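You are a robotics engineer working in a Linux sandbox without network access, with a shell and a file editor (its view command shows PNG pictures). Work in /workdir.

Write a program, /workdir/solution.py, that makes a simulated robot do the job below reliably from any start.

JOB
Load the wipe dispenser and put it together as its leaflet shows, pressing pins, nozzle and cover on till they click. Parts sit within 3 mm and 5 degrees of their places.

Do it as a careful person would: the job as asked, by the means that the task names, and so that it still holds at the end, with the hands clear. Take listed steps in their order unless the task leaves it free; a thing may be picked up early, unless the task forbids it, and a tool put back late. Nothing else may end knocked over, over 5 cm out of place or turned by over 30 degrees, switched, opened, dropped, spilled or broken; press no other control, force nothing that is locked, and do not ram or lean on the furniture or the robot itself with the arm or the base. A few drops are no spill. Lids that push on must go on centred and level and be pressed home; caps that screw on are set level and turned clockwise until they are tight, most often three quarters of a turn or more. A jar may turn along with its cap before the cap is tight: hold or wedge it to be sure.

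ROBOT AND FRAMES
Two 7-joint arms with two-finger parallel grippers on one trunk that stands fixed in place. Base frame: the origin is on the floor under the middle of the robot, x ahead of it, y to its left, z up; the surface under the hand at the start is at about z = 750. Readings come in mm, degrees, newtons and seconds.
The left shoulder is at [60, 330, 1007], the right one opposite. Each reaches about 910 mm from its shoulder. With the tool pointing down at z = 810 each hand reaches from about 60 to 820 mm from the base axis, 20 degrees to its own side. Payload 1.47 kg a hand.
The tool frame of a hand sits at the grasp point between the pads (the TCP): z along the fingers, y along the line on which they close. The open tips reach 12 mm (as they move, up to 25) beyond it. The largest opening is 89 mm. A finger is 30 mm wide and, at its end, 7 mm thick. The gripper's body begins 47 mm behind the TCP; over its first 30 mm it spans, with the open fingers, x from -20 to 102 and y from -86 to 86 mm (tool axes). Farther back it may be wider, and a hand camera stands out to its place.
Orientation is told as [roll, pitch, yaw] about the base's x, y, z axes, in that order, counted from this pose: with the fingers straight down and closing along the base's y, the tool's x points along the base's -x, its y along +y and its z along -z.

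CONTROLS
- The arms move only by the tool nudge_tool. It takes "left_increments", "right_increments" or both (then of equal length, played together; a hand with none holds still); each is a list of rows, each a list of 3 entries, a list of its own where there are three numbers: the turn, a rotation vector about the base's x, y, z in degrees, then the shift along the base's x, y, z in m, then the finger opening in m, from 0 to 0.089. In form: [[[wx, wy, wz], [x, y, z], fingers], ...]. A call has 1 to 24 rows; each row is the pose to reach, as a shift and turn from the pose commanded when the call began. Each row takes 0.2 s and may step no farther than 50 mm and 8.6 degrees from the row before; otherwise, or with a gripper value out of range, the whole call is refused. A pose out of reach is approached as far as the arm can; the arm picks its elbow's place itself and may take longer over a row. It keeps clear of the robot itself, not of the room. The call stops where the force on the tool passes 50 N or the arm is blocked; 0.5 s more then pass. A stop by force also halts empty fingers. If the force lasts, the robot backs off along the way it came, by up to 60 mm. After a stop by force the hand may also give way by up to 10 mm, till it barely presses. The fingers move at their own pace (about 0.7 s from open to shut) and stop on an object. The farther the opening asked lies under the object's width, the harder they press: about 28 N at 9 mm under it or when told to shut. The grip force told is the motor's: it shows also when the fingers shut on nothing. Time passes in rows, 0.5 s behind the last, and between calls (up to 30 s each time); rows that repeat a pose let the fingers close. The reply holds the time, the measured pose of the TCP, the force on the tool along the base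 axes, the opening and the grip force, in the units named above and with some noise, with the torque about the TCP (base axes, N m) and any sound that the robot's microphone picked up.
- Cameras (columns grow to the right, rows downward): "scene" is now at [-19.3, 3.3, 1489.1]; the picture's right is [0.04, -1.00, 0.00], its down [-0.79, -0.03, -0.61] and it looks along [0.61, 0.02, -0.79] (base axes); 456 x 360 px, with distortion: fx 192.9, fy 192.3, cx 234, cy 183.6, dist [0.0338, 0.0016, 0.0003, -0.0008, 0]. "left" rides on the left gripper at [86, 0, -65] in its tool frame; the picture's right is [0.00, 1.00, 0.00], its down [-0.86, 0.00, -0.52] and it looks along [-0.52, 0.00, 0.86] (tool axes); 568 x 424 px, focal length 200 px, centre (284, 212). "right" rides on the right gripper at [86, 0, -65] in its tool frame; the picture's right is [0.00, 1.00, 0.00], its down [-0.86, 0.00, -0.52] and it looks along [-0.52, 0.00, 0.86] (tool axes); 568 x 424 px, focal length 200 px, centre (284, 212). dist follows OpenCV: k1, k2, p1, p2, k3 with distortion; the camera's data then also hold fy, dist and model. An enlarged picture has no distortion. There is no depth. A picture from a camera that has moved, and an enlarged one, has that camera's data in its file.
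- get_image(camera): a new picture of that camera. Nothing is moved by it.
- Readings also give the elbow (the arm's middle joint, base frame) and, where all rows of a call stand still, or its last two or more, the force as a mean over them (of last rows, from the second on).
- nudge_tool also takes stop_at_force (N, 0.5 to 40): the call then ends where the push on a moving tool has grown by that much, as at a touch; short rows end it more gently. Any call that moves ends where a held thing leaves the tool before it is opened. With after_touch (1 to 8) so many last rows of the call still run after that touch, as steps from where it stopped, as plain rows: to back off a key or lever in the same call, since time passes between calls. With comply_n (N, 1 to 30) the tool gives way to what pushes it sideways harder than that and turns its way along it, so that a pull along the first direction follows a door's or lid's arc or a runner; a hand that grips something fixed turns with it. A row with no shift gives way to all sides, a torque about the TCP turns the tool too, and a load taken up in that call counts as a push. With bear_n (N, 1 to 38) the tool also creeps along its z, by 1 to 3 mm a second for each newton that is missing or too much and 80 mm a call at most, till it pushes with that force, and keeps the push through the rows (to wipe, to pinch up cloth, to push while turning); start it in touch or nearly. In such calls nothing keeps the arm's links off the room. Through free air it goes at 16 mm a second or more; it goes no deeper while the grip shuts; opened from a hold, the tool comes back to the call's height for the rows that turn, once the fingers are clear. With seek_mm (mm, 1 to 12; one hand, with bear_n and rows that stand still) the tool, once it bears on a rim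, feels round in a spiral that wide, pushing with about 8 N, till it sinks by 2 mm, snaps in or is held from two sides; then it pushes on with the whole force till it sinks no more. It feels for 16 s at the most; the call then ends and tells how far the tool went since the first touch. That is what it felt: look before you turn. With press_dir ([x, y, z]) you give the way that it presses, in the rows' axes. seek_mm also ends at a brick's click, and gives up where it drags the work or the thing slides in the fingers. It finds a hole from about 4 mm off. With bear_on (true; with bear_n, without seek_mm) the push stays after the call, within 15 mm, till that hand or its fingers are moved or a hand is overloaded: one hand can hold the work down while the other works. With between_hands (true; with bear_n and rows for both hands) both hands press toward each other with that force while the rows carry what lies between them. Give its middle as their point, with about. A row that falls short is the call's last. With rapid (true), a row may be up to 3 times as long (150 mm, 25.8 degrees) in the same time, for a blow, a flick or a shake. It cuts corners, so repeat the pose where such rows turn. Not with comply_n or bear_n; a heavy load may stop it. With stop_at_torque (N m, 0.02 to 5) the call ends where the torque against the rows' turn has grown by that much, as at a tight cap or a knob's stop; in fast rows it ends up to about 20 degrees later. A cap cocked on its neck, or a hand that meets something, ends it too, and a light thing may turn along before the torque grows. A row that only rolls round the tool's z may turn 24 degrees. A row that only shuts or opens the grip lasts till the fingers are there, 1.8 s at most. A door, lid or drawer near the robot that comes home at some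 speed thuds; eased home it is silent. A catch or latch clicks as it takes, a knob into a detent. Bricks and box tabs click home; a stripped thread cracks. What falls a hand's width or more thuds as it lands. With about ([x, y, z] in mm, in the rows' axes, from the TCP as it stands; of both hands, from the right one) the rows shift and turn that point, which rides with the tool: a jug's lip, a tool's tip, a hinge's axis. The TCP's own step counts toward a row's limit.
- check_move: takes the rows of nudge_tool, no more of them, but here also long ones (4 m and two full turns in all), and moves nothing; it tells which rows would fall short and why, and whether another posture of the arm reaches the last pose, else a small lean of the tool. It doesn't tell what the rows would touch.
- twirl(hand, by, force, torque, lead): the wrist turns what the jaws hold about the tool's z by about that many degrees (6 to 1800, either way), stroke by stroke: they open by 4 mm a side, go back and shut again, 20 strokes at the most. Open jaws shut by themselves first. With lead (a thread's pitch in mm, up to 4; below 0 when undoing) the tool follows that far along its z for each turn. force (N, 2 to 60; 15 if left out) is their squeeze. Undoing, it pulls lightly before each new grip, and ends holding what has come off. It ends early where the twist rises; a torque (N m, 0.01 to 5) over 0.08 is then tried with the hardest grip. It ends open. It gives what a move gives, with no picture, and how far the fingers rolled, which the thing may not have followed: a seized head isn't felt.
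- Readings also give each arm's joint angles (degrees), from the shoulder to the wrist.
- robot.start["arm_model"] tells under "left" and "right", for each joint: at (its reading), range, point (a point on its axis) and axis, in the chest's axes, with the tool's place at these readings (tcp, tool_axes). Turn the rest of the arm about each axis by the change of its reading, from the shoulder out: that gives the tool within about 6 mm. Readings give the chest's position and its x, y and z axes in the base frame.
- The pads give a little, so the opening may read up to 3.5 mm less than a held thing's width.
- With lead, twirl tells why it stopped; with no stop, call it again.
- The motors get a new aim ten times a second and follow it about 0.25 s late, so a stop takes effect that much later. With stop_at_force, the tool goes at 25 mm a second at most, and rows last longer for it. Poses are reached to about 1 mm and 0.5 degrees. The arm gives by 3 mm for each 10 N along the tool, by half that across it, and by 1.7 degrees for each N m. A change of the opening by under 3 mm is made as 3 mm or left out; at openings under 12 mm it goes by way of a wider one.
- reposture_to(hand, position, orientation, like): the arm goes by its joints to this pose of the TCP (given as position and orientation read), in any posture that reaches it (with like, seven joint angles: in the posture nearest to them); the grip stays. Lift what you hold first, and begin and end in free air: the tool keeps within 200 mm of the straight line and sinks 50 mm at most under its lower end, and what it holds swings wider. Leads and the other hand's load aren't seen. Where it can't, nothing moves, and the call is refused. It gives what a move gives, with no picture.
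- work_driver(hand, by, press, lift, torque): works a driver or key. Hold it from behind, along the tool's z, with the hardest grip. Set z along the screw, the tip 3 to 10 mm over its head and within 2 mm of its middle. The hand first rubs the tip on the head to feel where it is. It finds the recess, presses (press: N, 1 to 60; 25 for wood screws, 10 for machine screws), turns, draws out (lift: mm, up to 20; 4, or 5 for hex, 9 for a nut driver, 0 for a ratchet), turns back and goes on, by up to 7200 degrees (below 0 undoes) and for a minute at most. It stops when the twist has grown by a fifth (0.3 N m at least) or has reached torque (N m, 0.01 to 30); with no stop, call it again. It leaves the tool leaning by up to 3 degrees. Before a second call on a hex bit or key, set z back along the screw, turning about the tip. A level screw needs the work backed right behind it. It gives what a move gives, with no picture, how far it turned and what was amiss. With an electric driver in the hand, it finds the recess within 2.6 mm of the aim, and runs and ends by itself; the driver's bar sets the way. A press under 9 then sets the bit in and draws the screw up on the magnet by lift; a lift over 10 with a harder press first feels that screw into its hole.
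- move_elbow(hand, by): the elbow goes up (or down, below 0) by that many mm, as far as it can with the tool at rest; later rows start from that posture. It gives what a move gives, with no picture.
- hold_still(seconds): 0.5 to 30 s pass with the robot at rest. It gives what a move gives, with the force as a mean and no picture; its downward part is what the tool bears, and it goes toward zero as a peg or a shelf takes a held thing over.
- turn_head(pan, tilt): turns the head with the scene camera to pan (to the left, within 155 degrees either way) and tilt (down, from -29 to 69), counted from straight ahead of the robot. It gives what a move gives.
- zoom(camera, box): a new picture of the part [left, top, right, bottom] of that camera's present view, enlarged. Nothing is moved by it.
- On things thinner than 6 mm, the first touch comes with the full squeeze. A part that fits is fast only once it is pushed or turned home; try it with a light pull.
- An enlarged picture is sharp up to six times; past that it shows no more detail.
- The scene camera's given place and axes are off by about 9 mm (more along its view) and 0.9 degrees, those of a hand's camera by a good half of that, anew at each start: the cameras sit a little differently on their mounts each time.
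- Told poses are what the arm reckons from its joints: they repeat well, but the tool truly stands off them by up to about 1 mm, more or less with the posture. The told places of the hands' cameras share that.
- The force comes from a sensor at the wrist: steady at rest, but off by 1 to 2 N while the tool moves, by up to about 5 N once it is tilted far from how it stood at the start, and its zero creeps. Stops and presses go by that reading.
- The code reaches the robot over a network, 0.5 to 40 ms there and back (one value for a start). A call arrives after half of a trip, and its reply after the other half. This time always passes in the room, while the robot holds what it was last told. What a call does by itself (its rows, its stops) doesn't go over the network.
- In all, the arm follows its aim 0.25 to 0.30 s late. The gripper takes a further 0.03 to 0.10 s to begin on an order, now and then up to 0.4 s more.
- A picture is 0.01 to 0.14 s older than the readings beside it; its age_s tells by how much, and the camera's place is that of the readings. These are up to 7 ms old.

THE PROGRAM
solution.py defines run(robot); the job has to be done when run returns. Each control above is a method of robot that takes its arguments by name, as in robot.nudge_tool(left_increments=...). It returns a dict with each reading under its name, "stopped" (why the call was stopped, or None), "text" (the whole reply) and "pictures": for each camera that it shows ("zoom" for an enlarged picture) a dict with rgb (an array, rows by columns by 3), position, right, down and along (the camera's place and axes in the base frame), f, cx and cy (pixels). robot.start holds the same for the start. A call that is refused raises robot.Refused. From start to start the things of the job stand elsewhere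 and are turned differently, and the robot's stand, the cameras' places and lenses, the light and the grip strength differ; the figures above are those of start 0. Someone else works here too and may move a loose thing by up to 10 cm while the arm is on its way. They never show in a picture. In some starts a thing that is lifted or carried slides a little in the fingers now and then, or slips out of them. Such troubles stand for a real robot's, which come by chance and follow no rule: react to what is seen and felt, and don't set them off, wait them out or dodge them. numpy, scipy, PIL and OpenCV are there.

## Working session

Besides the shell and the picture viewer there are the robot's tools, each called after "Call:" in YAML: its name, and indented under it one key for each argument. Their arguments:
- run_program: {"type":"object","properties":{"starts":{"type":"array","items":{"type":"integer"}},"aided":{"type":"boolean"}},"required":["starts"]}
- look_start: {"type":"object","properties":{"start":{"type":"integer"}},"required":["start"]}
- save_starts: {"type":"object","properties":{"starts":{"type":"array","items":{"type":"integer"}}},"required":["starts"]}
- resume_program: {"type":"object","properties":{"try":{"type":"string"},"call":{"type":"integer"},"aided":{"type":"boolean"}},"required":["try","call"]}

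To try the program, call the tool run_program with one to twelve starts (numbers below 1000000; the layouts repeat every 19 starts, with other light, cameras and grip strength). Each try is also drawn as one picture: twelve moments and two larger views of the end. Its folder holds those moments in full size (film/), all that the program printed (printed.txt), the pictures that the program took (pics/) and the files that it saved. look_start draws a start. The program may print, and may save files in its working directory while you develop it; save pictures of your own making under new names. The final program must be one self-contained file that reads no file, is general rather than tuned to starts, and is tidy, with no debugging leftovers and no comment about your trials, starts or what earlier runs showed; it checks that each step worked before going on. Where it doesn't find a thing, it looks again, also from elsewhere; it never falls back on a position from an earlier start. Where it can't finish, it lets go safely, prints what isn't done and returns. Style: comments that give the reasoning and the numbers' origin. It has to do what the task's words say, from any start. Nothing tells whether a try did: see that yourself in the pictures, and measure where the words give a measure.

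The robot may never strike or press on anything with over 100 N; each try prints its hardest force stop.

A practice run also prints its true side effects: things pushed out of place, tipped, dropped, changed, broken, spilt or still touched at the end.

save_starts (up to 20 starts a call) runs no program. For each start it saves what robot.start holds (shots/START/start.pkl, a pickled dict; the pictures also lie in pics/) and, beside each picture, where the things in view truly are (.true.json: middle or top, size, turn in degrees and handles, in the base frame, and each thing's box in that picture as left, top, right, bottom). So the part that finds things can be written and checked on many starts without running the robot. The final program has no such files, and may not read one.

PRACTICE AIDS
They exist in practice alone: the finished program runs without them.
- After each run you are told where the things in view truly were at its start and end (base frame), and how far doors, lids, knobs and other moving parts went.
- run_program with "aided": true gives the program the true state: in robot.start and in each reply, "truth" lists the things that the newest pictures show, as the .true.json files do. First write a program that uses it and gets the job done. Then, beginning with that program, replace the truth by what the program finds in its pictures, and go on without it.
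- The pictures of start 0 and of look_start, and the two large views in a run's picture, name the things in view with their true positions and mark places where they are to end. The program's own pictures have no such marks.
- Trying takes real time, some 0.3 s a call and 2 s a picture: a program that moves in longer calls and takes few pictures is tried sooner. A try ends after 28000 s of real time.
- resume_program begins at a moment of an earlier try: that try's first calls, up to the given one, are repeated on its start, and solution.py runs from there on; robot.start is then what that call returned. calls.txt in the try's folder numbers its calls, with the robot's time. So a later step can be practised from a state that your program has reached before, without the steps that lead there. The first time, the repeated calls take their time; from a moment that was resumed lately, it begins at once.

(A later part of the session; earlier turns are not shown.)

```bash
cd /workdir; cat src/g_plan.py; cat src/d_arm.py
```

```text
# ---------------------------------------------------------------- grasps and plans

class Grasp:
    """A pinch across a part; `tool` is the tool's pose in the part's frame.

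    end: the middle of the fingertips, along the part's x and over its origin.
    tilt: about the line on which they close.  twin: the hand is turned half round.
    play: how much wider than the part they stand on the way in.
    frame: the frame in which these are told, if not the part's own.
    short: how far over its seat the part has to be let go. None if it can't be set in
    with this grasp, which then only serves to lay it down anew.
    aslant: if the hand can't lay it flat, the turn in which it is stood up and let topple."""

    def __init__(self, width, shut, end, tilt, frame=np.eye(4), twin=False, play=16, cost=0.0,
                 short=None, aslant=None):
        self.tool = (frame @ pose((end[0], 0, end[1]), pitch=tilt) @ DOWN
                     @ pose((0, 0, -tip_reach(width)), yaw=180 * twin))
        self.width, self.shut, self.wide = width, shut, width + play
        self.short, self.final, self.aslant = short, short is not None, aslant
        self.cost = cost + (16 - play) / 4


@lru_cache(maxsize=None)
def grasps(shape):
    """The shape's grasps, cheapest first."""
    def upright(width, shut, low, leans, frames=(np.eye(4),), cost=0, short=0):
        """leans: pairs of a tilt, taken both ways, and how far the fingertips then move aside to
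        stay in the case's cut-outs or on the part. Their lowest corner lies `low` over the origin."""
        by_faces = shape in SLABS and width == shape.size.min()
        return [Grasp(width, shut, (-aside, low + 15 * abs(np.sin(np.radians(tilt)))), tilt, frame,
                      play=play, cost=cost + abs(tilt) / 8 + abs(aside) / 9, short=short,
                      aslant=pose(roll=25) @ inverse(frame) if by_faces and short is None else None)
                for tilt, aside in sorted({(s * t, s * a) for t, a in leans for s in (1, -1)})
                for frame in frames for play in (16, 8)]

    def edges(places, axis):
        """Frames whose z points out of a slab's edge and whose y lies along its thickness."""
        return [pose(at) @ axis @ pose(yaw=yaw) for at in places for yaw in (0, 180)]

    def righting(width, shut, height):
        """For a round part on its rim or overturned: a pinch on its wall, at that height. The hand can
        lean 40 degrees toward its camera and 62 away from it, so one on its top needs two turns."""
        return [Grasp(width, shut, pose((0, height, 0), yaw=-tilt)[:2] @ (-aside, -depth, 0, 1), tilt, twin=True,
                      play=play, cost=4 - tilt / 60 + aside / 4, aslant=pose(pitch=-tilt - 62))
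                for tilt, depth, aside in ((-65, 7, 0), (-90, 7, 0), (-115, 7, 0), (-142, 7, 0), (-142, 3, 7))
                for play in (16, 8)]

    slight, steep = ((0, 0), (10, 5)), ((0, 0), (15, 10), (25, 10))
    # Sponge, wipes and rubber are squeezed with a few newtons only, by aiming just under their width.
    if shape is PAD or shape is REFILL:
        (length, width, height), give, low = shape.size, *((6, 2.5) if shape is PAD else (2, 4))
        found = upright(width, width - give, low, slight)
        # One that has fallen may be free only near an end, or stand on an edge.
        found += upright(width, width - give, low, (*steep, (42, 10)),
                         [pose((x, 0, 0)) for x in range(-60, 61, 15)], short=None)
        frames = (edges([(x, width / 2 - 16, height / 2) for x in (-45, 0, 45)], pose(roll=-90))
                  + edges([(length / 2 - 18, 0, height / 2)], pose(pitch=90) @ pose(yaw=90)))
        found += upright(height, height - give, 0, steep, frames, 4, short=None)
    elif shape is PLATE:
        found = upright(24, 0, 4.5, (*slight, (20, 5)))
        found += upright(68, 0, 4.5, steep, [pose(yaw=90)], 2, short=None)  # its collar from end to end
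    elif shape is WINDOW:
        found = upright(4, 0, 46, slight, short=2.5)  # any lower, the inner finger would rub on the plate
        # Lying flat, it is taken across its width with a corner of each finger, 10 mm from its top.
        # The other corners then meet the case's rim before the window is home.
        for tilt, cost in ((45, 2), (35, 2.5), (55, 3)):
            across, down = 15 * pose(yaw=tilt)[:2, 0]
            found += [Grasp(55, 0, (2.8 - across, 49 - down), -tilt, pose(yaw=90), play=play, cost=cost,
                            short=14 + 2 * down) for play in (16, 8)]
        # To lay it down anew, also from above either way, or by a side edge.
        for width, yaw in ((55, 90), (59, 0)):
            frames = [pose((0, -2, 29.5), roll=-90) @ pose(yaw=yaw + a) @ pose((x, 0, 0))
                      for a in (0, 180) for x in (0, -14, 14)]
            found += upright(width, 0, 0.4, slight, frames, short=None)
        found += upright(4, 0, 0, steep, edges([(15, 0, 29.5)], pose(pitch=90)), 3, short=None)
    elif shape is LID:
        found = upright(48, 0, 13.5, steep, [pose(yaw=yaw) for yaw in range(0, 180, 15)])
    elif shape is NOZZLE:
        found = upright(38, 29, 9.5, steep, short=3) + upright(38, 29, 5, [(45, 3)], short=None)
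        found += righting(38, 29, 9)
    elif shape is COVER:
        found = upright(18, 0, 15.5, steep, short=3) + upright(48, 0, 3, [(45, 3)], short=None)
        found += righting(48, 0, 6)
    else:
        # A pin lies with its x axis down, 8 mm over the ground. To go in, it is held by the head
        # with fingers that lean by 30 to 45 degrees, and so keep off both the ground and the lid.
        found = [Grasp(16, 0, end, tilt, play=play, cost=cost, short=8.5) for play in (16, 8)
                 for end, tilt, cost in (((-3.9, 16), -37, 0), ((-2.5, 17.6), -45, 1), ((-5, 15.3), -30, 0.5))]
        # Standing on its head, it is taken by the shank, at an angle that lets it be laid down.
        found += [Grasp(7.2, 0, end, tilt, twin=tilt < -135, play=play, cost=1)
                  for play in (16, 8) for end, tilt in (((5, 3), -125), ((-1, 6), -145))]
        # Lying, it can also be taken from above: across the head or from end to end. Between
        # case and rack that takes leaning fingers, and the pin near one of their corners.
        leans = ((0, 0), (0, 10), (0, 13), (15, 4), (15, 12), (30, 7), (30, 13), (42, 8), (42, 13))
        for width, along, yaws, cost in ((16, 20.5, (0, 180), 0), (27, 13.5, (90, -90), 1),
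                                         (18, 20.5, (22, -22, 158, -158), 5)):
            frames = [pose((8, 0, along), pitch=-90) @ pose(yaw=yaw) for yaw in yaws]
            found += upright(width, 0, 0.7, leans, frames, cost, short=None)
        shank = [pose((8, 0, along), pitch=-90) @ pose(yaw=yaw) for yaw in (0, 180) for along in (-0.5, -7)]
        found += upright(7.2, 0, 0.7, [(0, 0), (10, 0)], shank, 2, short=None)
    return sorted(found, key=lambda grasp: grasp.cost)


def alike(shape, T):
    """The poses in which a part looks the same as at T. A round one that leans, or lies,
    gets one with its x axis pointing downhill."""
    if shape is WINDOW and T[2, 2] < 0.9:
        return [T @ end @ pose(yaw=yaw) for end in (pose(), pose((0, 0, 59), roll=180)) for yaw in (0, 180)]
    if not shape.round:
        return [T, T @ pose(yaw=180)]
    spin = heading(-T[2, :2])
    lying = abs(T[2, 2]) < 0.4
    return [T @ pose(yaw=spin + step) for step in range(0, 1 if lying else 360, 15)]


def touching(point, lean, side, yaw):
    """The tool pose with the shut fingertips on a point, leaning toward the heading `side`."""
    return (pose(point + 10 * np.sin(np.radians(lean)) * UP, yaw=side) @ pose(pitch=lean)
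            @ pose(yaw=yaw) @ DOWN @ pose((0, 0, -tip_reach(0))))


HOVER = 100  # from how far back along the tool a part is first looked at


class Planner:
    """Chooses among arms, grasps and the poses in which a part is alike."""

    def __init__(self, scene):
        self.scene = scene
        self.failed = []  # (arm, tool pose) pairs that came to nothing, and aren't tried again
        self.taken = []  # places at which something unseen was felt to lie
        self.missed = None  # the arm that found no way in with the present part; the other one is next

    def best(self, arm, poses, openings, but, enough, rise, back=0):
        """Of these tool poses the one with the most room and the easiest reach: (score, pose).

        The hand must be able to come from `back` along its own axis, and to `rise` straight up.
        More room than `enough` counts no more. None if no pose is free."""
        found, most = None, -np.inf
        solved = [(arm.chain.solve(T), T) for T in poses if T[2, 2] < -0.4 and not any(
            a is arm and max(map(norm, offset(T, F))) < 6 for a, F in self.failed)]
        for joints, T in sorted(solved, key=lambda pair: -arm.chain.ease(pair[0])):
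            bonus = min(arm.chain.ease(joints), 30) / 8
            if bonus < 0 or enough + bonus <= most:
                break
            room = min(self.scene.room(arm, T, joints, opening, but, skim=True) for opening in openings)
            if room < 0.5 or min(room, enough) + bonus <= most:
                continue
            way = [raised(T, rise), T @ pose((0, 0, -back))]
            if min(arm.chain.ease(arm.chain.solve(W, joints)) for W in way) < 0:
                continue
            way += [raised(T, 25)] + [T @ pose((0, 0, -d)) for d in (12, 30, 60) if d < back]
            room = min(room, enough, *(self.scene.room(arm, W, joints, max(openings), but, skim=True)
                                       for W in way))
            if room >= 0.5 and room + bonus > most:
                found, most = (room + bonus, T), room + bonus
        return found

    def to_take(self, arm, part, grasp, T=None):
        poses = [A @ grasp.tool for A in alike(part.shape, part.pose if T is None else T)]
        return self.best(arm, poses, (grasp.wide, grasp.width), [part], 6, 60, HOVER)

    def adjust(self, arm, part, grasp, planned, noise):
        """The planned tool pose, moved along with a part that was measured anew; None if it isn't
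        free. A change of less than `noise` mm and degrees leaves it as free as it was."""
        T = min((A @ grasp.tool for A in alike(part.shape, part.pose)),
                key=lambda T: norm(offset(planned, T)[1]))
        shift, turn = map(norm, offset(planned, T))
        if max(shift, turn) < noise or (
                turn < 20 and self.best(arm, [T], (grasp.wide, grasp.width), [part], 6, 60, 30)):
            return T
        return None

    def to_put(self, arm, part, tool, width, T, just_so=False):
        """How to let go of a part at T, or at a pose that is alike; `tool` is told in the part's frame."""
        poses = [A @ tool for A in ([T] if just_so else alike(part.shape, T))]
        return self.best(arm, poses, (width, width + 8), [part], 3, 72)

    def choose(self, parts, goal, arms=None):
        """The best (part, arm, grasp, tool pose) to pick with: one that also brings the part to
        goal if there is any, else one to lay it down anew."""
        arms = arms or self.scene.arms
        puts = {}
        for direct in (True, False):
            found, most = None, -np.inf
            for grasp, arm, part in itertools.product(grasps(parts[0].shape), arms, parts):
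                # The hand on the part's side of the board has the shorter way.
                cost = grasp.cost + norm((part.middle - arm.chain.shoulder)[1]) / 300 + 6 * (arm is self.missed)
                if (direct and not grasp.final) or 9.75 + 6.75 * direct - cost <= most:
                    continue
                if direct and (arm, grasp) not in puts:
                    puts[arm, grasp] = self.to_put(arm, part, grasp.tool, grasp.width, raised(goal, grasp.short))
                put = puts[arm, grasp] if direct else (0,)
                take = put and 9.75 + put[0] - cost > most and self.to_take(arm, part, grasp)
                if take and take[0] + put[0] - cost > most:
                    found, most = (part, arm, grasp, take[1]), take[0] + put[0] - cost
            if found:
                return found
        return None

    def to_touch(self, part, point, arms, leans=(0,), shift=(0, 0, 0)):
        """The arm and the tool pose that put the shut fingertips on a point, free to move on by shift."""
        arms = sorted(arms, key=lambda a: a is not self.scene.active)
        for lean, arm in itertools.product(leans, arms):
            poses = [touching(point, lean, side, yaw) for side in range(0, 360, 45 if lean else 360)
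                     for yaw in range(0, 360, 30 if lean else 20)]
            while found := self.best(arm, poses, (0,), [part], 6, 60):
                if all(self.best(arm, [moved(found[1], np.multiply(k, shift))], (0,), [part], 1, 60)
                       for k in (1, 0.5)):
                    return arm, found[1]
                poses = [T for T in poses if T is not found[1]]
        return None

    def to_steady(self, pin):
        """The arm and the tool pose that hold the lid down between its collar and the far pins,
        leaning away from the hand that presses this one. None if there is no such pose."""
        scene = self.scene
        end = np.sign(pin.local[0, 3])
        point, away = apply(scene.case.pose, (-48 * end, 0, LID_TOP)), -end * scene.case.pose[:3, 0]
        arm = max(scene.arms, key=lambda a: a.chain.shoulder @ away)
        for lean in (30, 20, 40):
            poses = [touching(point, lean, heading(away), yaw) for yaw in (90, 110, 180, 250, 270)]
            if found := self.best(arm, poses, (0,), [scene.lid], 6, 60):
                return arm, found[1]
        return None

    def to_drag(self, part):
        """How to draw a part by its top into the open and toward the robot: (arm, tool pose, shift), or None."""
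        scene, shape = self.scene, part.shape
        if scene.inset(part.middle) < -5:  # from the table it would only be drawn against the board's edge
            return None
        others = scene.things([part])
        # If need be, it may push other loose parts aside, but no pin, which would roll away.
        firm = scene.things([part] + [p for p in scene.loose() if p.shape is not PIN])
        firm.append((LEAFLET, scene.board @ LEAFLET_ON_BOARD))

        def space(shift, solids=firm):
            return gap(apply(moved(part.pose, shift), shape.skin), solids, 50)

        def worth(shift):
            """It is enough if one end gets free. Past x = 600 the arms reach down only in few ways."""
            ends = apply(moved(part.pose, shift), shape.middle + np.outer((-0.4, 0.4), (shape.size[0], 0, 0)))
            return (max(gap(end[None], others, 80) for end in ends) + min(scene.inset(part.middle + shift), 40)
                    + 3 * min(space(shift, others), 0) - norm(shift) / 8 - max(part.middle[0] + shift[0] - 600, 0) / 2)

        # On its way it may graze something by 3 mm: it then turns about the fingertips.
< truncated lines 247-259 >
...pover(self, arm, part, grasp, goal):
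        """A tool pose at which to lay the held part on the board, so that it can be taken to goal
        from there; failing that, any free one."""
        scene, shape, tool, width = self.scene, part.shape, inverse(part.local), grasp.width
        topples = grasp.aslant is not None
        rest = grasp.aslant if topples else {PIN: pose(pitch=90), WINDOW: pose(roll=90)}.get(shape, pose())
        if shape is PIN:  # spun so that the fingers stand level on either side
            tool = pose(yaw=-heading(tool[:2, 2])) @ tool
        finals = [g for g in grasps(shape) if g.final and g.wide == g.width + 16][:6]
        finals = [(a, g) for a in scene.arms for g in finals
                  if self.to_put(a, part, g.tool, g.width, raised(goal, g.short))]
        finals = [(a, g) for a, g in finals if a is not self.missed] or finals
        things, margin = scene.things(), shape.span + 15
        places = grid(np.arange(-240, 241, 40), np.linspace(margin - 160, 160 - margin, 7)).reshape(-1, 3)
        places = [at for at in apply(scene.board, places)
                  if all(norm((at - point)[:2]) > margin + 40 for point in self.taken)]
        places.sort(key=lambda at: (  # roomy ones first, then near ones
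            -gap(at[None] + 8 * UP, things, margin + 20), norm((at - part.middle)[:2])))
        spare = None
        for at in places[:14]:
            for yaw in range(0, 360, 360 if shape.round and rest[2, 2] == 1 else 30):
                T = pose(yaw=yaw) @ rest
                T = settle(shape, moved(T, at + 50 * UP - apply(T, shape.middle)), -UP, scene.ground())
                if gap(apply(T, shape.skin), things, AMPLE) < AMPLE:
                    continue
                # Fingers that reach under the part keep it that much off the ground.
                lowest = min(apply(T @ tool, finger_points(round(w)))[:, 2].min() for w in (width, width + 8))
                put = self.to_put(arm, part, tool, width, raised(T, max(at[2] + 0.3 - lowest, 0)), topples)
                if put and (topples or any((self.to_take(a, part, g, T) or (0,))[0] > 7 for a, g in finals)):
                    return put[1]
                spare = put[1] if put and spare is None else spare
        if spare is None:
            raise Retry(f'there is no place to lay the {shape.name} down')
        return spare


# The leaflet's order, with each part's seat in the case's frame. Pad, refills and plate
# stack on the floor; the lid's ribs reach 6 mm, pins 16 mm and the nozzle's plug 8 mm down.
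STEPS = [(PAD, pose((0, 0, CASE_FLOOR))), (REFILL, pose((0, 0, CASE_FLOOR + 10))),
         (REFILL, pose((0, 0, CASE_FLOOR + 26))), (PLATE, pose((0, 0, CASE_FLOOR + 42))),
         (WINDOW, pose((0, GROOVE, CASE_FLOOR))), (WINDOW, pose((0, -GROOVE, CASE_FLOOR))),
         (LID, pose((0, 0, CASE_TOP - 6))), *[(PIN, pose((*hole, LID_TOP - 16))) for hole in HOLES],
         (NOZZLE, pose((0, 0, COLLAR_TOP - 8))), (COVER, pose((0, 0, COLLAR_TOP)))]
STANDING = {PIN: 11.5, NOZZLE: 4.5, COVER: 6}  # the parts that click, and how high they stand till then
# ---------------------------------------------------------------- arms

class Chain:
    """An arm's joints, for planning. Plans keep the third joint at 0, and so the elbow up."""

    EASY = np.array([20.0, 10, 0, 100, 0, 70, 0])
    # Inside these the arm keeps off the head, is not stretched, and has its wrist bent.
    # Near the last joint's end (175) the robot would swing its elbow far out instead.
    LOW = np.array([-100, -100, -100, 35, -100, 15, -158])
    HIGH = np.array([80, 100, 100, 177, 100, 160, 158])

    def __init__(self, start, side):
        model = start['arm_model'][side]
        chest, self.tool = np.eye(4), np.eye(4)
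        chest[:3] = np.transpose([*start['chest axes'], start['chest position']])
        self.tool[:3] = np.transpose([*model['tool_axes'], model['tcp']])
        self.tool = chest @ self.tool
        self.at, self.points = np.array(model['at']), apply(chest, model['point'])
        self.axes = np.array(model['axis']) @ chest[:3, :3].T
        self.axes /= np.linalg.norm(self.axes, axis=1, keepdims=True)
        self.skew = np.array([np.cross(np.eye(3), axis) for axis in self.axes])
        self.shoulder = self.points[0]

    def place(self, joints):
        """The tool's pose, and a point on each joint's axis with its direction."""
        a = np.radians(joints - self.at)[:, None, None]
        steps = np.tile(np.eye(4), (7, 1, 1))
        steps[:, :3, :3] += np.sin(a) * self.skew + (1 - np.cos(a)) * self.skew @ self.skew
        steps[:, :3, 3] = self.points - np.einsum('ijk,ik->ij', steps[:, :3, :3], self.points)
        frames = np.array(list(itertools.accumulate(steps, np.matmul)))
        turned = [np.einsum('ijk,ik->ij', frames[:, :3, :3], v) for v in (self.points, self.axes)]
        return frames[-1] @ self.tool, turned[0] + frames[:, :3, 3], turned[1]

    def solve(self, T, near=None):
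        """The joints that give the tool pose T, by damped Newton steps; None if there are none."""
        joints = self.EASY.copy() if near is None else np.array(near, float)
        free = [0, 1, 3, 4, 5, 6]
        if near is None:  # face the target, and roll the tool about right
            tool, _, axes = self.place(joints)
            joints[0] += axes[0, 2] * (heading(T[:3, 3] - self.shoulder)
                                       - heading(tool[:3, 3] - self.shoulder))
            tool, _, axes = self.place(joints)
            joints[6] = offset(tool, T)[1] @ axes[6]
        for _ in range(25):
            tool, points, axes = self.place(joints)
            shift, turn = offset(tool, T)
            if norm(shift) < 0.2 and norm(turn) < 0.1:
                return (joints + 180) % 360 - 180 if near is None else joints
            J = np.vstack([np.cross(axes, tool[:3, 3] - points).T / 300, axes.T])[:, free]
            error = np.r_[np.degrees(shift / 300), turn]
            step = np.linalg.solve(J.T @ J + 1e-4 * np.eye(6), J.T @ error)
            joints[free] += step * min(1, 25 / np.abs(step).max())
            if joints[3] < 15:  # the elbow is straight, and still the arm is too short
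                break
        return None

    def ease(self, joints):
        """Degrees that the joints stay inside their comfortable range; below 0 outside it."""
        return -99.0 if joints is None else np.minimum(joints - self.LOW, self.HIGH - joints).min()

    def links(self, joints):
        """Points along the forearm and the wrist."""
        points = self.place(joints)[1]
        return np.vstack([np.linspace(points[3], points[4], 7), np.linspace(points[4], points[6], 3)])

    @lru_cache(maxsize=8)
    def solids(self, joints, opening):
        """The whole arm as an obstacle to the other one."""
        T = self.place(joints)[0]
        return [(SHOULDER, pose(self.shoulder)), (fingers(opening), T), (PALM, T),
                *((LINK, pose(point)) for point in self.links(joints)[:-1])]


def line(A, B, step=40.0):
    """Poses from A (left out) to B, within a row's limits of 50 mm and 8.6 degrees."""
    shift, turn = offset(A, B)
    n = int(np.ceil(max(norm(shift) / step, norm(turn) / 8, 0.01)))
    return [moved(A, shift * k / n, turn * k / n) for k in range(1, n + 1)]


class Arm:
    """Moves, readings and pictures of one arm. `aim` follows the pose that is commanded."""

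    def __init__(self, robot, side):
        self.robot, self.side = robot, side
        self.chain = Chain(robot.start, side)
        self.focal = robot.start['pictures'][side]['f']
        self.mount = MOUNT
        self.held, self.grasp = None, None  # the part between the fingers, and how it was taken
        self.taken = None  # the part's pose in the tool frame when the fingers had shut
        self.clicks = 0
        outward = np.sign(self.chain.shoulder[1])
        # It waits out of the other arm's way, with its camera turned outward.
        self.rest = pose((350, outward * 350, 1040), yaw=-outward * 90) @ DOWN
        self.rest_joints = self.chain.solve(self.rest)
        self.note(robot.start)
        self.aim, self.order = self.tool, min(self.opening, 89)

    def note(self, reply):
        def reading(name):
            return reply.get(f'{self.side}_{name}')

        self.tool = pose(reading('position'), *reading('orientation')) @ DOWN
        self.force = np.array(reading('mean force') or reading('wrist_force'))
        self.opening = reading('grip_width')
        self.squeeze = reading('gripper_force')  #DEV
        self.joints = np.array(reading('joint angles'))
        self.stopped = reply['stopped']
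        self.text = reply['text']  #DEV
        self.clicks += bool(re.search('heard:.*(snap|click)', reply['text']))

    def watch(self):
        """Fingers that have lost their part close to the opening that was asked."""
        if self.held and (self.opening < self.order + 1 or 'left the tool' in (self.stopped or '')):
            raise Slipped(f'the {self.held.shape.name} slipped out of the fingers')

    def play(self, poses, **options):
        """Moves through the poses. Returns False if the robot stopped on the way."""
        for first in range(0, len(poses), 22):  # 22 rows of 8 degrees stay under half a turn
            batch = poses[first:first + 22]
            rows = [[turn.tolist(), (shift / 1000).tolist(), self.order / 1000]
                    for shift, turn in (offset(self.aim, T) for T in batch)]
            self.note(self.robot.nudge_tool(**{f'{self.side}_increments': rows}, **options))
            self.aim = self.tool if self.stopped else batch[-1]
            trace(self, len(rows), options)  #DEV
            self.watch()
            if self.stopped:
                return False
        return True

    def follow(self, poses):
        """Moves through free air and comes to rest at the last pose."""
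        if not self.play(poses + [poses[-1]] * 2):
            raise Retry(f'the {self.side} arm was stopped: {self.stopped}')
        # After a stop the commanded pose is known only to half a millimetre. Each move ends
        # with a scatter of that size, so a third of what is missing is put down to the aim.
        shift, turn = offset(self.aim, self.tool)
        if norm(shift) > 4 or norm(turn) > 2.5:
            self.aim = self.tool
            log(self.text)  #DEV
            raise Retry(f'the {self.side} arm fell short by {norm(shift):.0f} mm')
        self.aim = moved(self.aim, shift / 3, turn / 3)

    def glide(self, target, step=40.0):
        self.follow(line(self.aim, target, step))

    def align(self, target, within):
        """Glides to target, and comes in anew while the tool ends more than `within` mm aside.

        The joints ignore very small steps, hence the detour."""
        self.glide(target)
        for _ in range(4):
            if norm(offset(self.tool, target)[0][:2]) <= within:
                break
            self.follow([moved(target, (1.5, 1.5, 1.5), (0.8, 0.8, 0.8))] * 2 + [target])

    def feel(self, shift, step, force=3.0):
        """Moves by shift in rows of `step` mm till something pushes back. True at a touch.

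        The robot stops 0.25 s late and the arm is as stiff as 3 N/mm, so rows of 2 mm
        (10 mm/s) add some 7 N to the force."""
        return not self.play(line(self.aim, moved(self.aim, shift), step), stop_at_force=force)

    def bear_down(self, zero):
        """Presses harder and harder, by some 2.3 N a step, and yields the push before each step.

        zero: the force reading in free air. Sideways forces are let off as they come."""
        touch, before = self.tool, 0.0
        outward = (touch[:3, 3] - self.chain.shoulder) * (1, 1, 0)
        for _ in range(40):
            push = self.force - zero
            log('press', self.tool[2, 3], push, offset(touch, self.tool)[0][:2], self.clicks > 0)  #DEV
            yield push[2]
            # Under load the arm gives way outward, by 0.27 mm a newton, and would tip the part.
            aside = (0.6 * offset(self.tool, touch)[0] + push / 8
                     - 0.27 * max(push[2] - before, 0) * outward / norm(outward))
            before = push[2]
            self.play([moved(self.aim, (*aside[:2], -2))] * 3)

    def bear(self, force):
        """From a light touch, presses on till it bears with about that force, and stays so."""
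        level = self.tool[2, 3]
        for push in self.bear_down(self.force):
            if push > force or self.tool[2, 3] < level - 5:
                break

    def lift(self, height):
        """Eases off what the tool bears on, and rises. A stop of the other arm may have eased
        it off already, so the aim is then taken anew from the reading."""
        clear = raised(self.tool, height)
        self.play(line(self.aim, self.tool, 10) + line(self.tool, clear) + [clear] * 2)
        self.aim = self.tool

    def grip(self, opening):
        self.order = float(np.clip(opening, 0, 89))
        self.play([self.aim] * 4)

    def swing(self, target, joints):
        """Goes to target by the joints. Unlike long runs of rows, over which the elbow wanders
        outward, this ends in the very posture that the planning assumes."""
        told = Rotation.from_matrix((target @ DOWN)[:3, :3]).as_euler('xyz', degrees=True)
        try:
            self.note(self.robot.reposture_to(hand=self.side, position=target[:3, 3].tolist(),
                                              orientation=told.tolist(), like=joints.tolist()))
        except self.robot.Refused:  # the same way is then gone in rows
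            way = [self.chain.place(q)[0] for q in np.linspace(self.joints, joints, 16)[1:-1]]
            log('swing refused', target @ DOWN, joints)  #DEV
            return self.follow([T for ends in zip([self.aim, *way], [*way, target]) for T in line(*ends)])
        self.aim = self.tool if self.stopped else target
        trace(self, 0, 'reposture')  #DEV
        self.watch()
        if self.stopped:
            raise Retry(f'the {self.side} arm was stopped: {self.stopped}')

    def look(self, points=None, screens=()):
        """A picture, enlarged to just hold the points; six times is as sharp as it gets."""
        corner, size = np.zeros(2), PICTURE.astype(float)
        if points is not None:
            local = apply(inverse(self.tool @ self.mount), points)
            uv = PICTURE / 2 + self.focal * local[:, :2] / np.maximum(local[:, 2:], 1)
            low, high = np.clip([uv.min(0), uv.max(0)], 0, PICTURE)
            size = PICTURE * np.clip(max((high - low) / PICTURE), 1 / 6, 1)
            corner = np.clip((low + high - size) / 2, 0, PICTURE - size)
        reply = self.robot.zoom(camera=self.side, box=[*corner.tolist(), *(corner + size).tolist()])
        shot = Shot(reply['pictures']['zoom'], self, [(fingers(round(self.opening)), self.tool), *screens])
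        keep(shot, reply)  #DEV
        return shot
```

```bash
cd /workdir; cat src/e_scene.py; cat src/f_find.py
```

```text
# ---------------------------------------------------------------- the scene and free ways

class Part:
    """A part of the kit. Its pose is told in the frame of its holder: the case once it is
    set in, an arm while it is carried, and the base frame (no holder) while it lies loose."""

    def __init__(self, shape, T):
        self.shape, self.local, self.holder = shape, T, None

    @property
    def pose(self):
        if self.holder is None:
            return self.local
        return (self.holder.tool if isinstance(self.holder, Arm) else self.holder.pose) @ self.local

    def put(self, T, holder=None):
        self.holder, self.local = holder, np.eye(4)
        self.local = inverse(self.pose) @ T
        self.local[:3, :3] = Rotation.from_matrix(self.local[:3, :3]).as_matrix()  # no drift in scale

    @property
    def middle(self):
        return apply(self.pose, self.shape.middle)


def gap(points, solids, most):
    """The least distance from the points to the solids, up to `most`."""
    low, high = points.min(0) - most, points.max(0) + most
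    for shape, T in solids:
        middle = apply(T, shape.middle)
        if norm(np.clip(middle, low, high) - middle) < shape.span:
            most = min(most, shape.distance(T, points).min())
    return most


AMPLE = 15.0  # a gap that needs no more care


class Scene:
    """What is known of the room, and the poses and ways that are free in it."""

    def __init__(self, arms):
        self.arms, self.board, self.parts = arms, None, []
        self.case, self.lid = None, None  # the lid once it is on
        self.active = None  # the arm that is out; the other one waits

    def loose(self, shape=None):
        return [p for p in self.parts if p.holder is None and p is not self.case
                and p.shape is (shape or p.shape)]

    def inset(self, at):
        """How far a point lies inside the board's edges."""
        return (BOARD.size[:2] / 2 - np.abs(apply(inverse(self.board), at)[:2])).min()

    def ground(self):
        if self.board is None:
            return [(TABLE, pose((0, 0, TABLE_TOP)))]
        return [(BOARD, self.board), (TABLE, raised(self.board, -BOARD_THICKNESS))]

    def things(self, but=()):
        """The parts that are not in a hand, and the fixtures on the board."""
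        solids = [(p.shape, p.pose) for p in self.parts
                  if p not in but and not isinstance(p.holder, Arm)]
        if self.board is not None:
            solids += [(RACK, self.board @ RACK_ON_BOARD), (STANDS, self.board)]
        return solids

    def screens(self, but=()):
        """What may hide a part. The board counts as lower, to leave the parts on it their foot."""
        return self.things(but) + [(BOARD, raised(self.board, -1.5))]

    def walls(self):
        if self.board is None:
            return []
        return [(LEAFLET, self.board @ LEAFLET_ON_BOARD), (CLUTTER, self.board)]

    def other(self, arm):
        """The solids of the other arm. If that one is out, it is parked before this one moves."""
        other = next(a for a in self.arms if a is not arm)
        parked = other is self.active
        return other.chain.solids(tuple(other.rest_joints if parked else other.joints),
                                  89 if parked else round(other.opening))

    def room(self, arm, T, joints, opening, but=(), load=None, skim=False):
        """The free room around a hand at T, less what each of its parts should keep anyway.

        The fingers are modelled closely, and with `skim` they may come as near to the level
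        ground as they like; palm and links are known less well. The robot itself refuses to
        bring its arms within some 10 mm of each other, so they keep 20 mm apart."""
        things, ground, other = self.things(but) + self.walls(), self.ground(), self.other(arm)
        tips, palm = apply(T, finger_points(round(opening))), apply(T, PALM_POINTS)
        links, own = arm.chain.links(joints), [(SHOULDER, pose(arm.chain.shoulder))]
        checks = [(tips, things + own, 0), (palm, things + own + ground, 4), (links, things + ground, LINK_RADIUS),
                  (tips, other, 20), (palm, other, 20), (links, other, LINK_RADIUS + 20)]
        if load is not None:
            checks.append((apply(T @ load.local, load.shape.skin), things + ground + other, 0))
        return min(gap(tips, ground, AMPLE) * (100 if skim else 1),
                   *(gap(points, solids, AMPLE + keep) - keep for points, solids, keep in checks))

    def room_at(self, arm, T):
        """The room for the arm as it is, with its load, at T; below 0 if T is hard to reach."""
        joints = arm.chain.solve(T)
        if arm.chain.ease(joints) < 0:
            return -1.0
        return self.room(arm, T, joints, arm.order, load=arm.held)

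    def travel(self, arm, target):
        """Moves the arm to target: straight if that is short and free; else up and in as far
        as needed, across by the joints, and down. Low ways come first, as a part may slip."""
        chain, goal = arm.chain, arm.chain.solve(target)
        if goal is None:
            raise Retry(f'the {arm.side} arm cannot reach that far')

        def room(T, joints):
            return self.room(arm, T, joints, arm.order, load=arm.held)

        def leg(A, B, joints):
            """The room on a straight line, which need not be ampler than at its ends."""
            spare = AMPLE - min(room(A, joints), room(B, joints))
            return min(room(T, joints) for T in line(A, B, 20)) + spare

        if np.abs(goal - arm.joints).max() < 30 and leg(arm.aim, target, goal) > AMPLE - 1:
            return arm.glide(target)
        best, most = None, 3.0
        for height, pull in ((110, 0), (150, 0), (190, 0), (170, 60), (220, 60), (220, 140),
                             (290, 140), (290, 220)):
            vias = []
            for T in (arm.aim, target):
                inward = (chain.shoulder - T[:3, 3]) * (1, 1, 0)
                inward *= np.clip(norm(inward) - 330, 0, pull) / norm(inward)
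                vias.append(moved(T, inward + max(TABLE_TOP + height - T[2, 3], 0) * UP))
            first, last = chain.solve(vias[0], arm.joints), chain.solve(vias[1], goal)
            if min(chain.ease(first), chain.ease(last)) < -10:
                continue
            steps = np.linspace(first, last, int(np.abs(last - first).max() / 5) + 6)
            least = min(leg(arm.aim, vias[0], first), leg(vias[1], target, last),
                        *(room(chain.place(q)[0], q) for q in steps))
            if least > most:
                best, most = (vias, last), least
            if least > AMPLE - 1:
                break
        if best is None:
            raise Retry(f'no free way for the {arm.side} arm')
        (up, over), last = best
        if norm(offset(arm.aim, up)[0]) > 1:
            arm.glide(up)
        arm.swing(over, last)
        arm.glide(target)

    def park(self, arm):
        """Takes an arm out of the way, past the other one wherever that is."""
        active, self.active = self.active, arm
        self.travel(arm, arm.rest)
        self.active = None if active is arm else active


def settle(shape, T, way, under):
    """T slid along the unit vector `way` till the shape rests on the solids under it."""
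    T = moved(T, -30 * way)
    for _ in range(12):
        T = moved(T, way * gap(apply(T, shape.skin), under, 30))
    return T


def view_pose(point, distance, yaw, tilt):
    """The tool pose from which the camera sees point 12 degrees off the tool's axis, which is
    midway between the picture's edge and the fingers. At a tilt of 12 it looks straight down."""
    T = pose(pitch=tilt, yaw=yaw) @ DOWN
    T[:3, 3] = point - apply(T, MOUNT[:3, 3] + distance * pose(pitch=-12)[:3, 2])
    return T
# ---------------------------------------------------------------- finding parts

CELL = 2.0  # mm, of the map onto which pictures are laid


def grid(x, y):
    return np.stack(np.meshgrid(x, y, [0.0]), -1)[:, :, 0]


MAP = grid(np.arange(-500, 500, CELL), np.arange(-300, 300, CELL))


def level(length, width, beyond=np.nan):
    """Heights over the map: 0 in a rectangle round its middle. Where they are NaN, nothing is sought."""
    return np.where((np.abs(MAP[..., :2]) < (length / 2, width / 2)).all(-1), 0, beyond)


GROUND = level(*BOARD.size[:2], -BOARD_THICKNESS) + level(1000, BOARD.size[1] + 2 * TABLE_FRONT + 16)
# The faces by which a part is spotted from above: length, width, corner radius, height, the
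# range of its log brightness over the wood's, and the least score. The steel plate mirrors:
# either it is bright, or it looks like the wood and its collar is dark.
FACES = {CASE: [(168, 84, 10, 55, -1.2, 1, 0.25)], LID: [(168, 84, 10, 12, 0, 2, 0.65)],
         REFILL: [(124, 56, 1, 16, 0.1, 2, 0.7)], PAD: [(127, 57, 1, 16, -1, 1, 0.7)],
         PLATE: [(124, 56, 6, 3, -1, 2, 0.55), (68, 24, 12, 12, -3, -0.35, 0.5)],
         COVER: [(48, 48, 24, 12, -0.55, 1, 0.6)], NOZZLE: [(38, 38, 19, 10, -1.5, 1, 0.45)],
         PIN: [(16, 16, 8, 8, -3, -0.15, 0.3)], WINDOW: [(58, 56, 1, 4, -0.5, 1, 0.5)]}


@lru_cache(maxsize=None)
def stencil(length, width, radius, yaw):
    """A filter that gives the mean over a face less half the mean over a band round it."""
    cells = int((np.hypot(length, width) / 2 + 8) / CELL)
    side = np.arange(-cells, cells + 1) * CELL
    d = Block(length, width, -99, 99, radius).distance(apply(pose(yaw=-yaw), grid(side, side)))
    face, band = d < 0, (d > 2) & (d < 8)
    return (face / face.sum() - 0.5 * band / band.sum()).astype(np.float32)


def tinted(colour, shape, behind):
    """Where colours are those of the shape rather than of what lies behind it.

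    Glare and blur draw a tint toward the latter, so only nearness to that counts against it."""
    off, off_behind = (np.linalg.norm(colour[..., :2] - c, axis=-1) for c in (shape.tint, behind))
    return (off < 0.2 + 0.45 * norm(shape.tint)) & (off < 1.2 * off_behind)


def spots(shot, shape, frame, floor, known=()):
    """Places and headings, best first, where the shape's colour fills a face of its size.

    Searched is the floor, which is told in `frame`, except where known things show."""
    for length, width, radius, height, dark, bright, least in FACES[shape]:
        points = apply(frame, MAP + (height + np.nan_to_num(floor))[..., None] * UP)
        uv = shot.project(points)[0]
        seen = shot.inside(uv) & np.isfinite(floor)
        if not (seen & (floor == 0)).any():
            return
        colour = pick_pixels(shot.colours, uv)
        wood = np.median(colour[seen & (floor == 0)], 0)
        light = (colour[..., 2] - wood[2]) / SHADE
        mask = seen & tinted(colour, shape, wood[:2]) & (light > dark) & (light < bright)
        for other, T in [*shot.screens, *known]:
            mask[mask] = np.isinf(other.crossing(T, shot.camera[:3, 3], points[mask], 2.0))
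        yaws = range(0, 180, 6) if length > width else [0]
        scores = np.array([cv2.filter2D(mask.astype(np.float32), -1, stencil(length, width, radius, yaw),
                                        borderType=cv2.BORDER_CONSTANT) for yaw in yaws])
        best, turn = scores.max(0), np.take(yaws, scores.argmax(0))
        for _ in range(8):
            cell = np.unravel_index(best.argmax(), best.shape)
            if best[cell] < least:
                break
            yield points[cell], heading(frame[:3, 0]) + turn[cell]
            best[np.linalg.norm(MAP - MAP[cell], axis=-1) < max(width, length / 2)] = 0


LEVEL = (30, 30, 0.5, 0.3, 0.3, 30)  # the slack of a thing that lies flat at a known height
TIPPED = (30, 30, 1.5, 15, 15, 30)
ASKEW = (30, 30, 10, 20, 20, 30)  # of one that has come to lie on other things
SLOTTED = (10, 10, 0.5, 5, 2, 3)  # of a window in its holder, in its own axes
# The tilts at which a round part rests: on its rim, on two of its edges, or on its top. With handicaps.
TUMBLED = {PIN: ((90, 0), (73, 0.04), (180, 0.05)), NOZZLE: ((90, 0.1), (63, 0.1), (180, 0.05)),
           COVER: ((90, 0.1), (141, 0.1), (180, 0.05))}


def locate(scene, shape, shot, at, yaw, others):
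    """The best fitting of the ways in which a part may lie on the ground where the shot shows `at`.

    Returns its pose and the support. The rarer ways have to fit better by their handicap."""
    sight = at - shot.camera[:3, 3]
    sight /= norm(sight)
    local = apply(inverse(scene.board), at)
    grounds = [scene.ground() + [(STANDS, scene.board)] * (shape is PAD)]
    if scene.inset(at) < 25 and shape.span < 45:  # it may lie low behind the board's edge
        grounds.append(scene.ground()[1:])
    ways = [(pose(pitch=pitch, yaw=a), LEVEL, handicap) for pitch, handicap in TUMBLED.get(shape, ())
            for a in range(0, 360, 30 if pitch < 180 else 360)]
    if shape is not PIN:
        flat = [pose(roll=90, yaw=yaw + a) for a in (0, 90)] if shape is WINDOW else [pose(yaw=yaw)]
        ways += [(moved(A, turn=a * UP), LEVEL, 0) for A in flat for a in ((0,) if shape.round else (0, -4, 4))]
        for axis in np.flatnonzero(np.abs(local[:2]) > BOARD.size[:2] / 2 - 0.6 * shape.span):
            hinge = np.cross(UP, scene.board[:3, axis]) * np.sign(local[axis])  # the board's edge
            ways += [(moved(A, turn=tip * hinge), TIPPED, 0.05) for A in flat for tip in (8, 22, 36)]
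    results = [(pose(at), 0.0)]
    for (A, slack, handicap), under in itertools.product(sorted(ways, key=lambda way: way[2]), grounds):
        if better(*results)[1] > 1 - handicap:
            break
        T = moved(A, at - apply(A, shape.middle + 6 * (shape is PIN) * UP))
        T, share = fit(shape, settle(shape, T, sight, under), [shot], slack, others, shift=5 + shape.span / 8)
        if slack is TIPPED:
            T, share = fit(shape, settle(shape, T, sight, under), [shot], slack, others)
        # It can't be inside the board, or in the air before the table.
        if (gap(apply(T, shape.skin), scene.ground(), 0) > -3.5
                and apply(inverse(scene.board) @ T, shape.middle)[1] > -BOARD.size[1] / 2 - TABLE_FRONT - 3):
            results.append((T, share - handicap))
    return better(*results)


class Evidence:
    """What a shot tells, on a coarse grid, about a shape whose pose is unknown."""

    STRIDE = 3

    def __init__(self, shot, shape, solids):
        self.shot, camera = shot, shot.camera
        uv = grid(*(np.arange(self.STRIDE / 2, n, self.STRIDE) for n in PICTURE))[..., :2]
        rays = np.dstack([(uv - shot.centre) / shot.f, np.ones(uv.shape[:2])]).reshape(-1, 3)
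        solids = [*shot.screens, *solids]
        depths = np.array([s.crossing(T, camera[:3, 3], apply(camera, rays), 0) for s, T in solids])
        nearest, self.depth = depths.argmin(0), depths.min(0).reshape(uv.shape[:2])
        colour = pick_pixels(shot.colours, uv).reshape(-1, 3)
        wood = np.median(colour[np.array([s in (BOARD, TABLE) for s, _ in solids])[nearest], :2], 0)
        behind = np.array([s.tint or wood for s, _ in solids])[nearest]
        # Before a thing of the same colour, the shape's colour proves next to nothing.
        proof = np.where(np.linalg.norm(behind - shape.tint, axis=1) < 0.15, 0.15, 1)
        self.gain = np.where(tinted(colour, shape, behind), proof, -1).reshape(uv.shape[:2])

    def at(self, points):
        """1 for points that show in the shape's colour, -1 in another, 0 for hidden ones."""
        uv, depth = self.shot.project(points)
        column, row = np.moveaxis(np.clip(uv, 0, PICTURE - 3).astype(int) // self.STRIDE, -1, 0)
        return self.gain[row, column] * (self.shot.inside(uv) & (depth < self.depth[row, column] + 1))


def swarm(shape, shots, solids, ground, centre):
    """Poses, best first, in which the shape covers most of what has its colour in all the shots.

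    Searched is every turn and every place within 150 mm of centre and 110 mm over the table.
    The best of many random poses each climb on by random steps that get smaller."""
    views, dice = [Evidence(shot, shape, solids) for shot in shots], np.random.default_rng(0)
    points, normals = shape.surface[0] - shape.middle, shape.surface[1]

    def score(middles, turns):
        world, total = middles[:, None] + points @ turns.swapaxes(1, 2), 0
        buried = (np.min([s.distance(T, world) for s, T in ground], 0) < -1).sum(1)
        for view in views:
            sight = view.shot.camera[:3, 3] - middles
            far = np.linalg.norm(sight, axis=1)
            # Each point counts by the size at which its patch of the surface shows; one in the ground, against.
            facing = np.maximum(np.einsum('ij,ijk->ik', sight / far[:, None], turns) @ normals.T, 0)
            total = total + ((view.at(world) * facing).sum(1) - buried / 2) / far ** 2
        return total

    middles = (*centre[:2], TABLE_TOP) + dice.uniform((-150, -150, 0), (150, 150, 110), (300000, 3))
    middles = middles[np.argsort(-sum(view.at(middles) for view in views))[:int(60 * shape.span)]]
    turns = Rotation.from_quat(dice.normal(size=(len(middles), 4))).as_matrix()
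    best = np.argsort(-score(middles, turns))[:60]
    middles, turns = middles[best], turns[best]
    for size in np.geomspace(0.3, 0.02, 16):  # of the span, and in radians
        steps = dice.normal(0, size, (len(middles), 30, 6)) * (dice.random((len(middles), 30, 6)) < 0.6)
        steps[:, 0] = 0
        middles = (middles[:, None] + 0.7 * shape.span * steps[..., :3]).reshape(-1, 3)
        turns = Rotation.from_rotvec(steps[..., 3:].reshape(-1, 3)).as_matrix() @ np.repeat(turns, 30, 0)
        scores = score(middles, turns).reshape(-1, 30)
        order = np.argsort(-scores.max(1))[:max(len(scores) - 3, 20)]
        best = 30 * order + scores.argmax(1)[order]
        middles, turns = middles[best], turns[best]
    for middle, turn in zip(middles, turns):
        T = np.eye(4)
        T[:3] = np.column_stack([turn, middle - turn @ shape.middle])
        yield T


def discover(scene, shape, shots, centre):
    """The pose of a part that may lie anyhow near centre, from shots of several sides, and its support."""
    others = scene.screens()
    solids = scene.things() + scene.ground() + [(LEAFLET, scene.board @ LEAFLET_ON_BOARD)]
    over = pose(shape.middle * 2, roll=180)
    best = (None, 0.0)
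    for guess in swarm(shape, shots, solids + [(BEYOND, scene.board)], scene.ground(), centre):
        # Its colour alone hardly tells which way up a part is; a slab's two sides are alike.
        for T in (guess,) if shape in SLABS else (guess, guess @ over):
            T = fit(shape, T, shots, ASKEW, others, 2 + shape.span / 15)[0]
            share = np.median([support(shape, T, shot, others, 1.0) or 0.0 for shot in shots])
            if share > best[1] and -3.5 < gap(apply(T, shape.skin), solids, 9) < 5:  # it rests on something
                best = (T @ over if shape in SLABS and T[2, 2] < 0 else T, share)
        if best[1] > 0.92:
            break
    return best
```

```bash
cd /workdir; ls runs/053_start183; ls runs/053_start183/pics | sed -n 1,400p | awk -F_ '$1>=270 && $1<=290' | tr '\n' ' '; sed -n 1,12p runs/053_start183/calls.txt | cut -c1-200; cat runs/053_start183/printed.txt | tail -30
```

```text
calls.txt
film
film.png
log.txt
pics
printed.txt
shots.pkl
solution.py
state-1.pkl
state00.pkl
state01.pkl
state02.pkl
state03.pkl
state04.pkl
state05.pkl
state06.pkl
state07.pkl
state08.pkl
272_zoom.json 272_zoom.png 277_zoom.json 277_zoom.png 279_zoom.json 279_zoom.png 288_zoom.json 288_zoom.png 289_zoom.json 289_zoom.png 1 5.5 s reposture_to
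2 6.7 s nudge_tool
3 11.9 s reposture_to
4 13.0 s nudge_tool
5 17.9 s reposture_to
6 19.1 s nudge_tool
7 19.1 s zoom
8 19.6 s zoom
9 21.7 s reposture_to
10 22.9 s nudge_tool
11 22.9 s zoom
12 24.6 s reposture_to
FAILED at 8 Retry(Retry('the corner pin is not where it was'))
```

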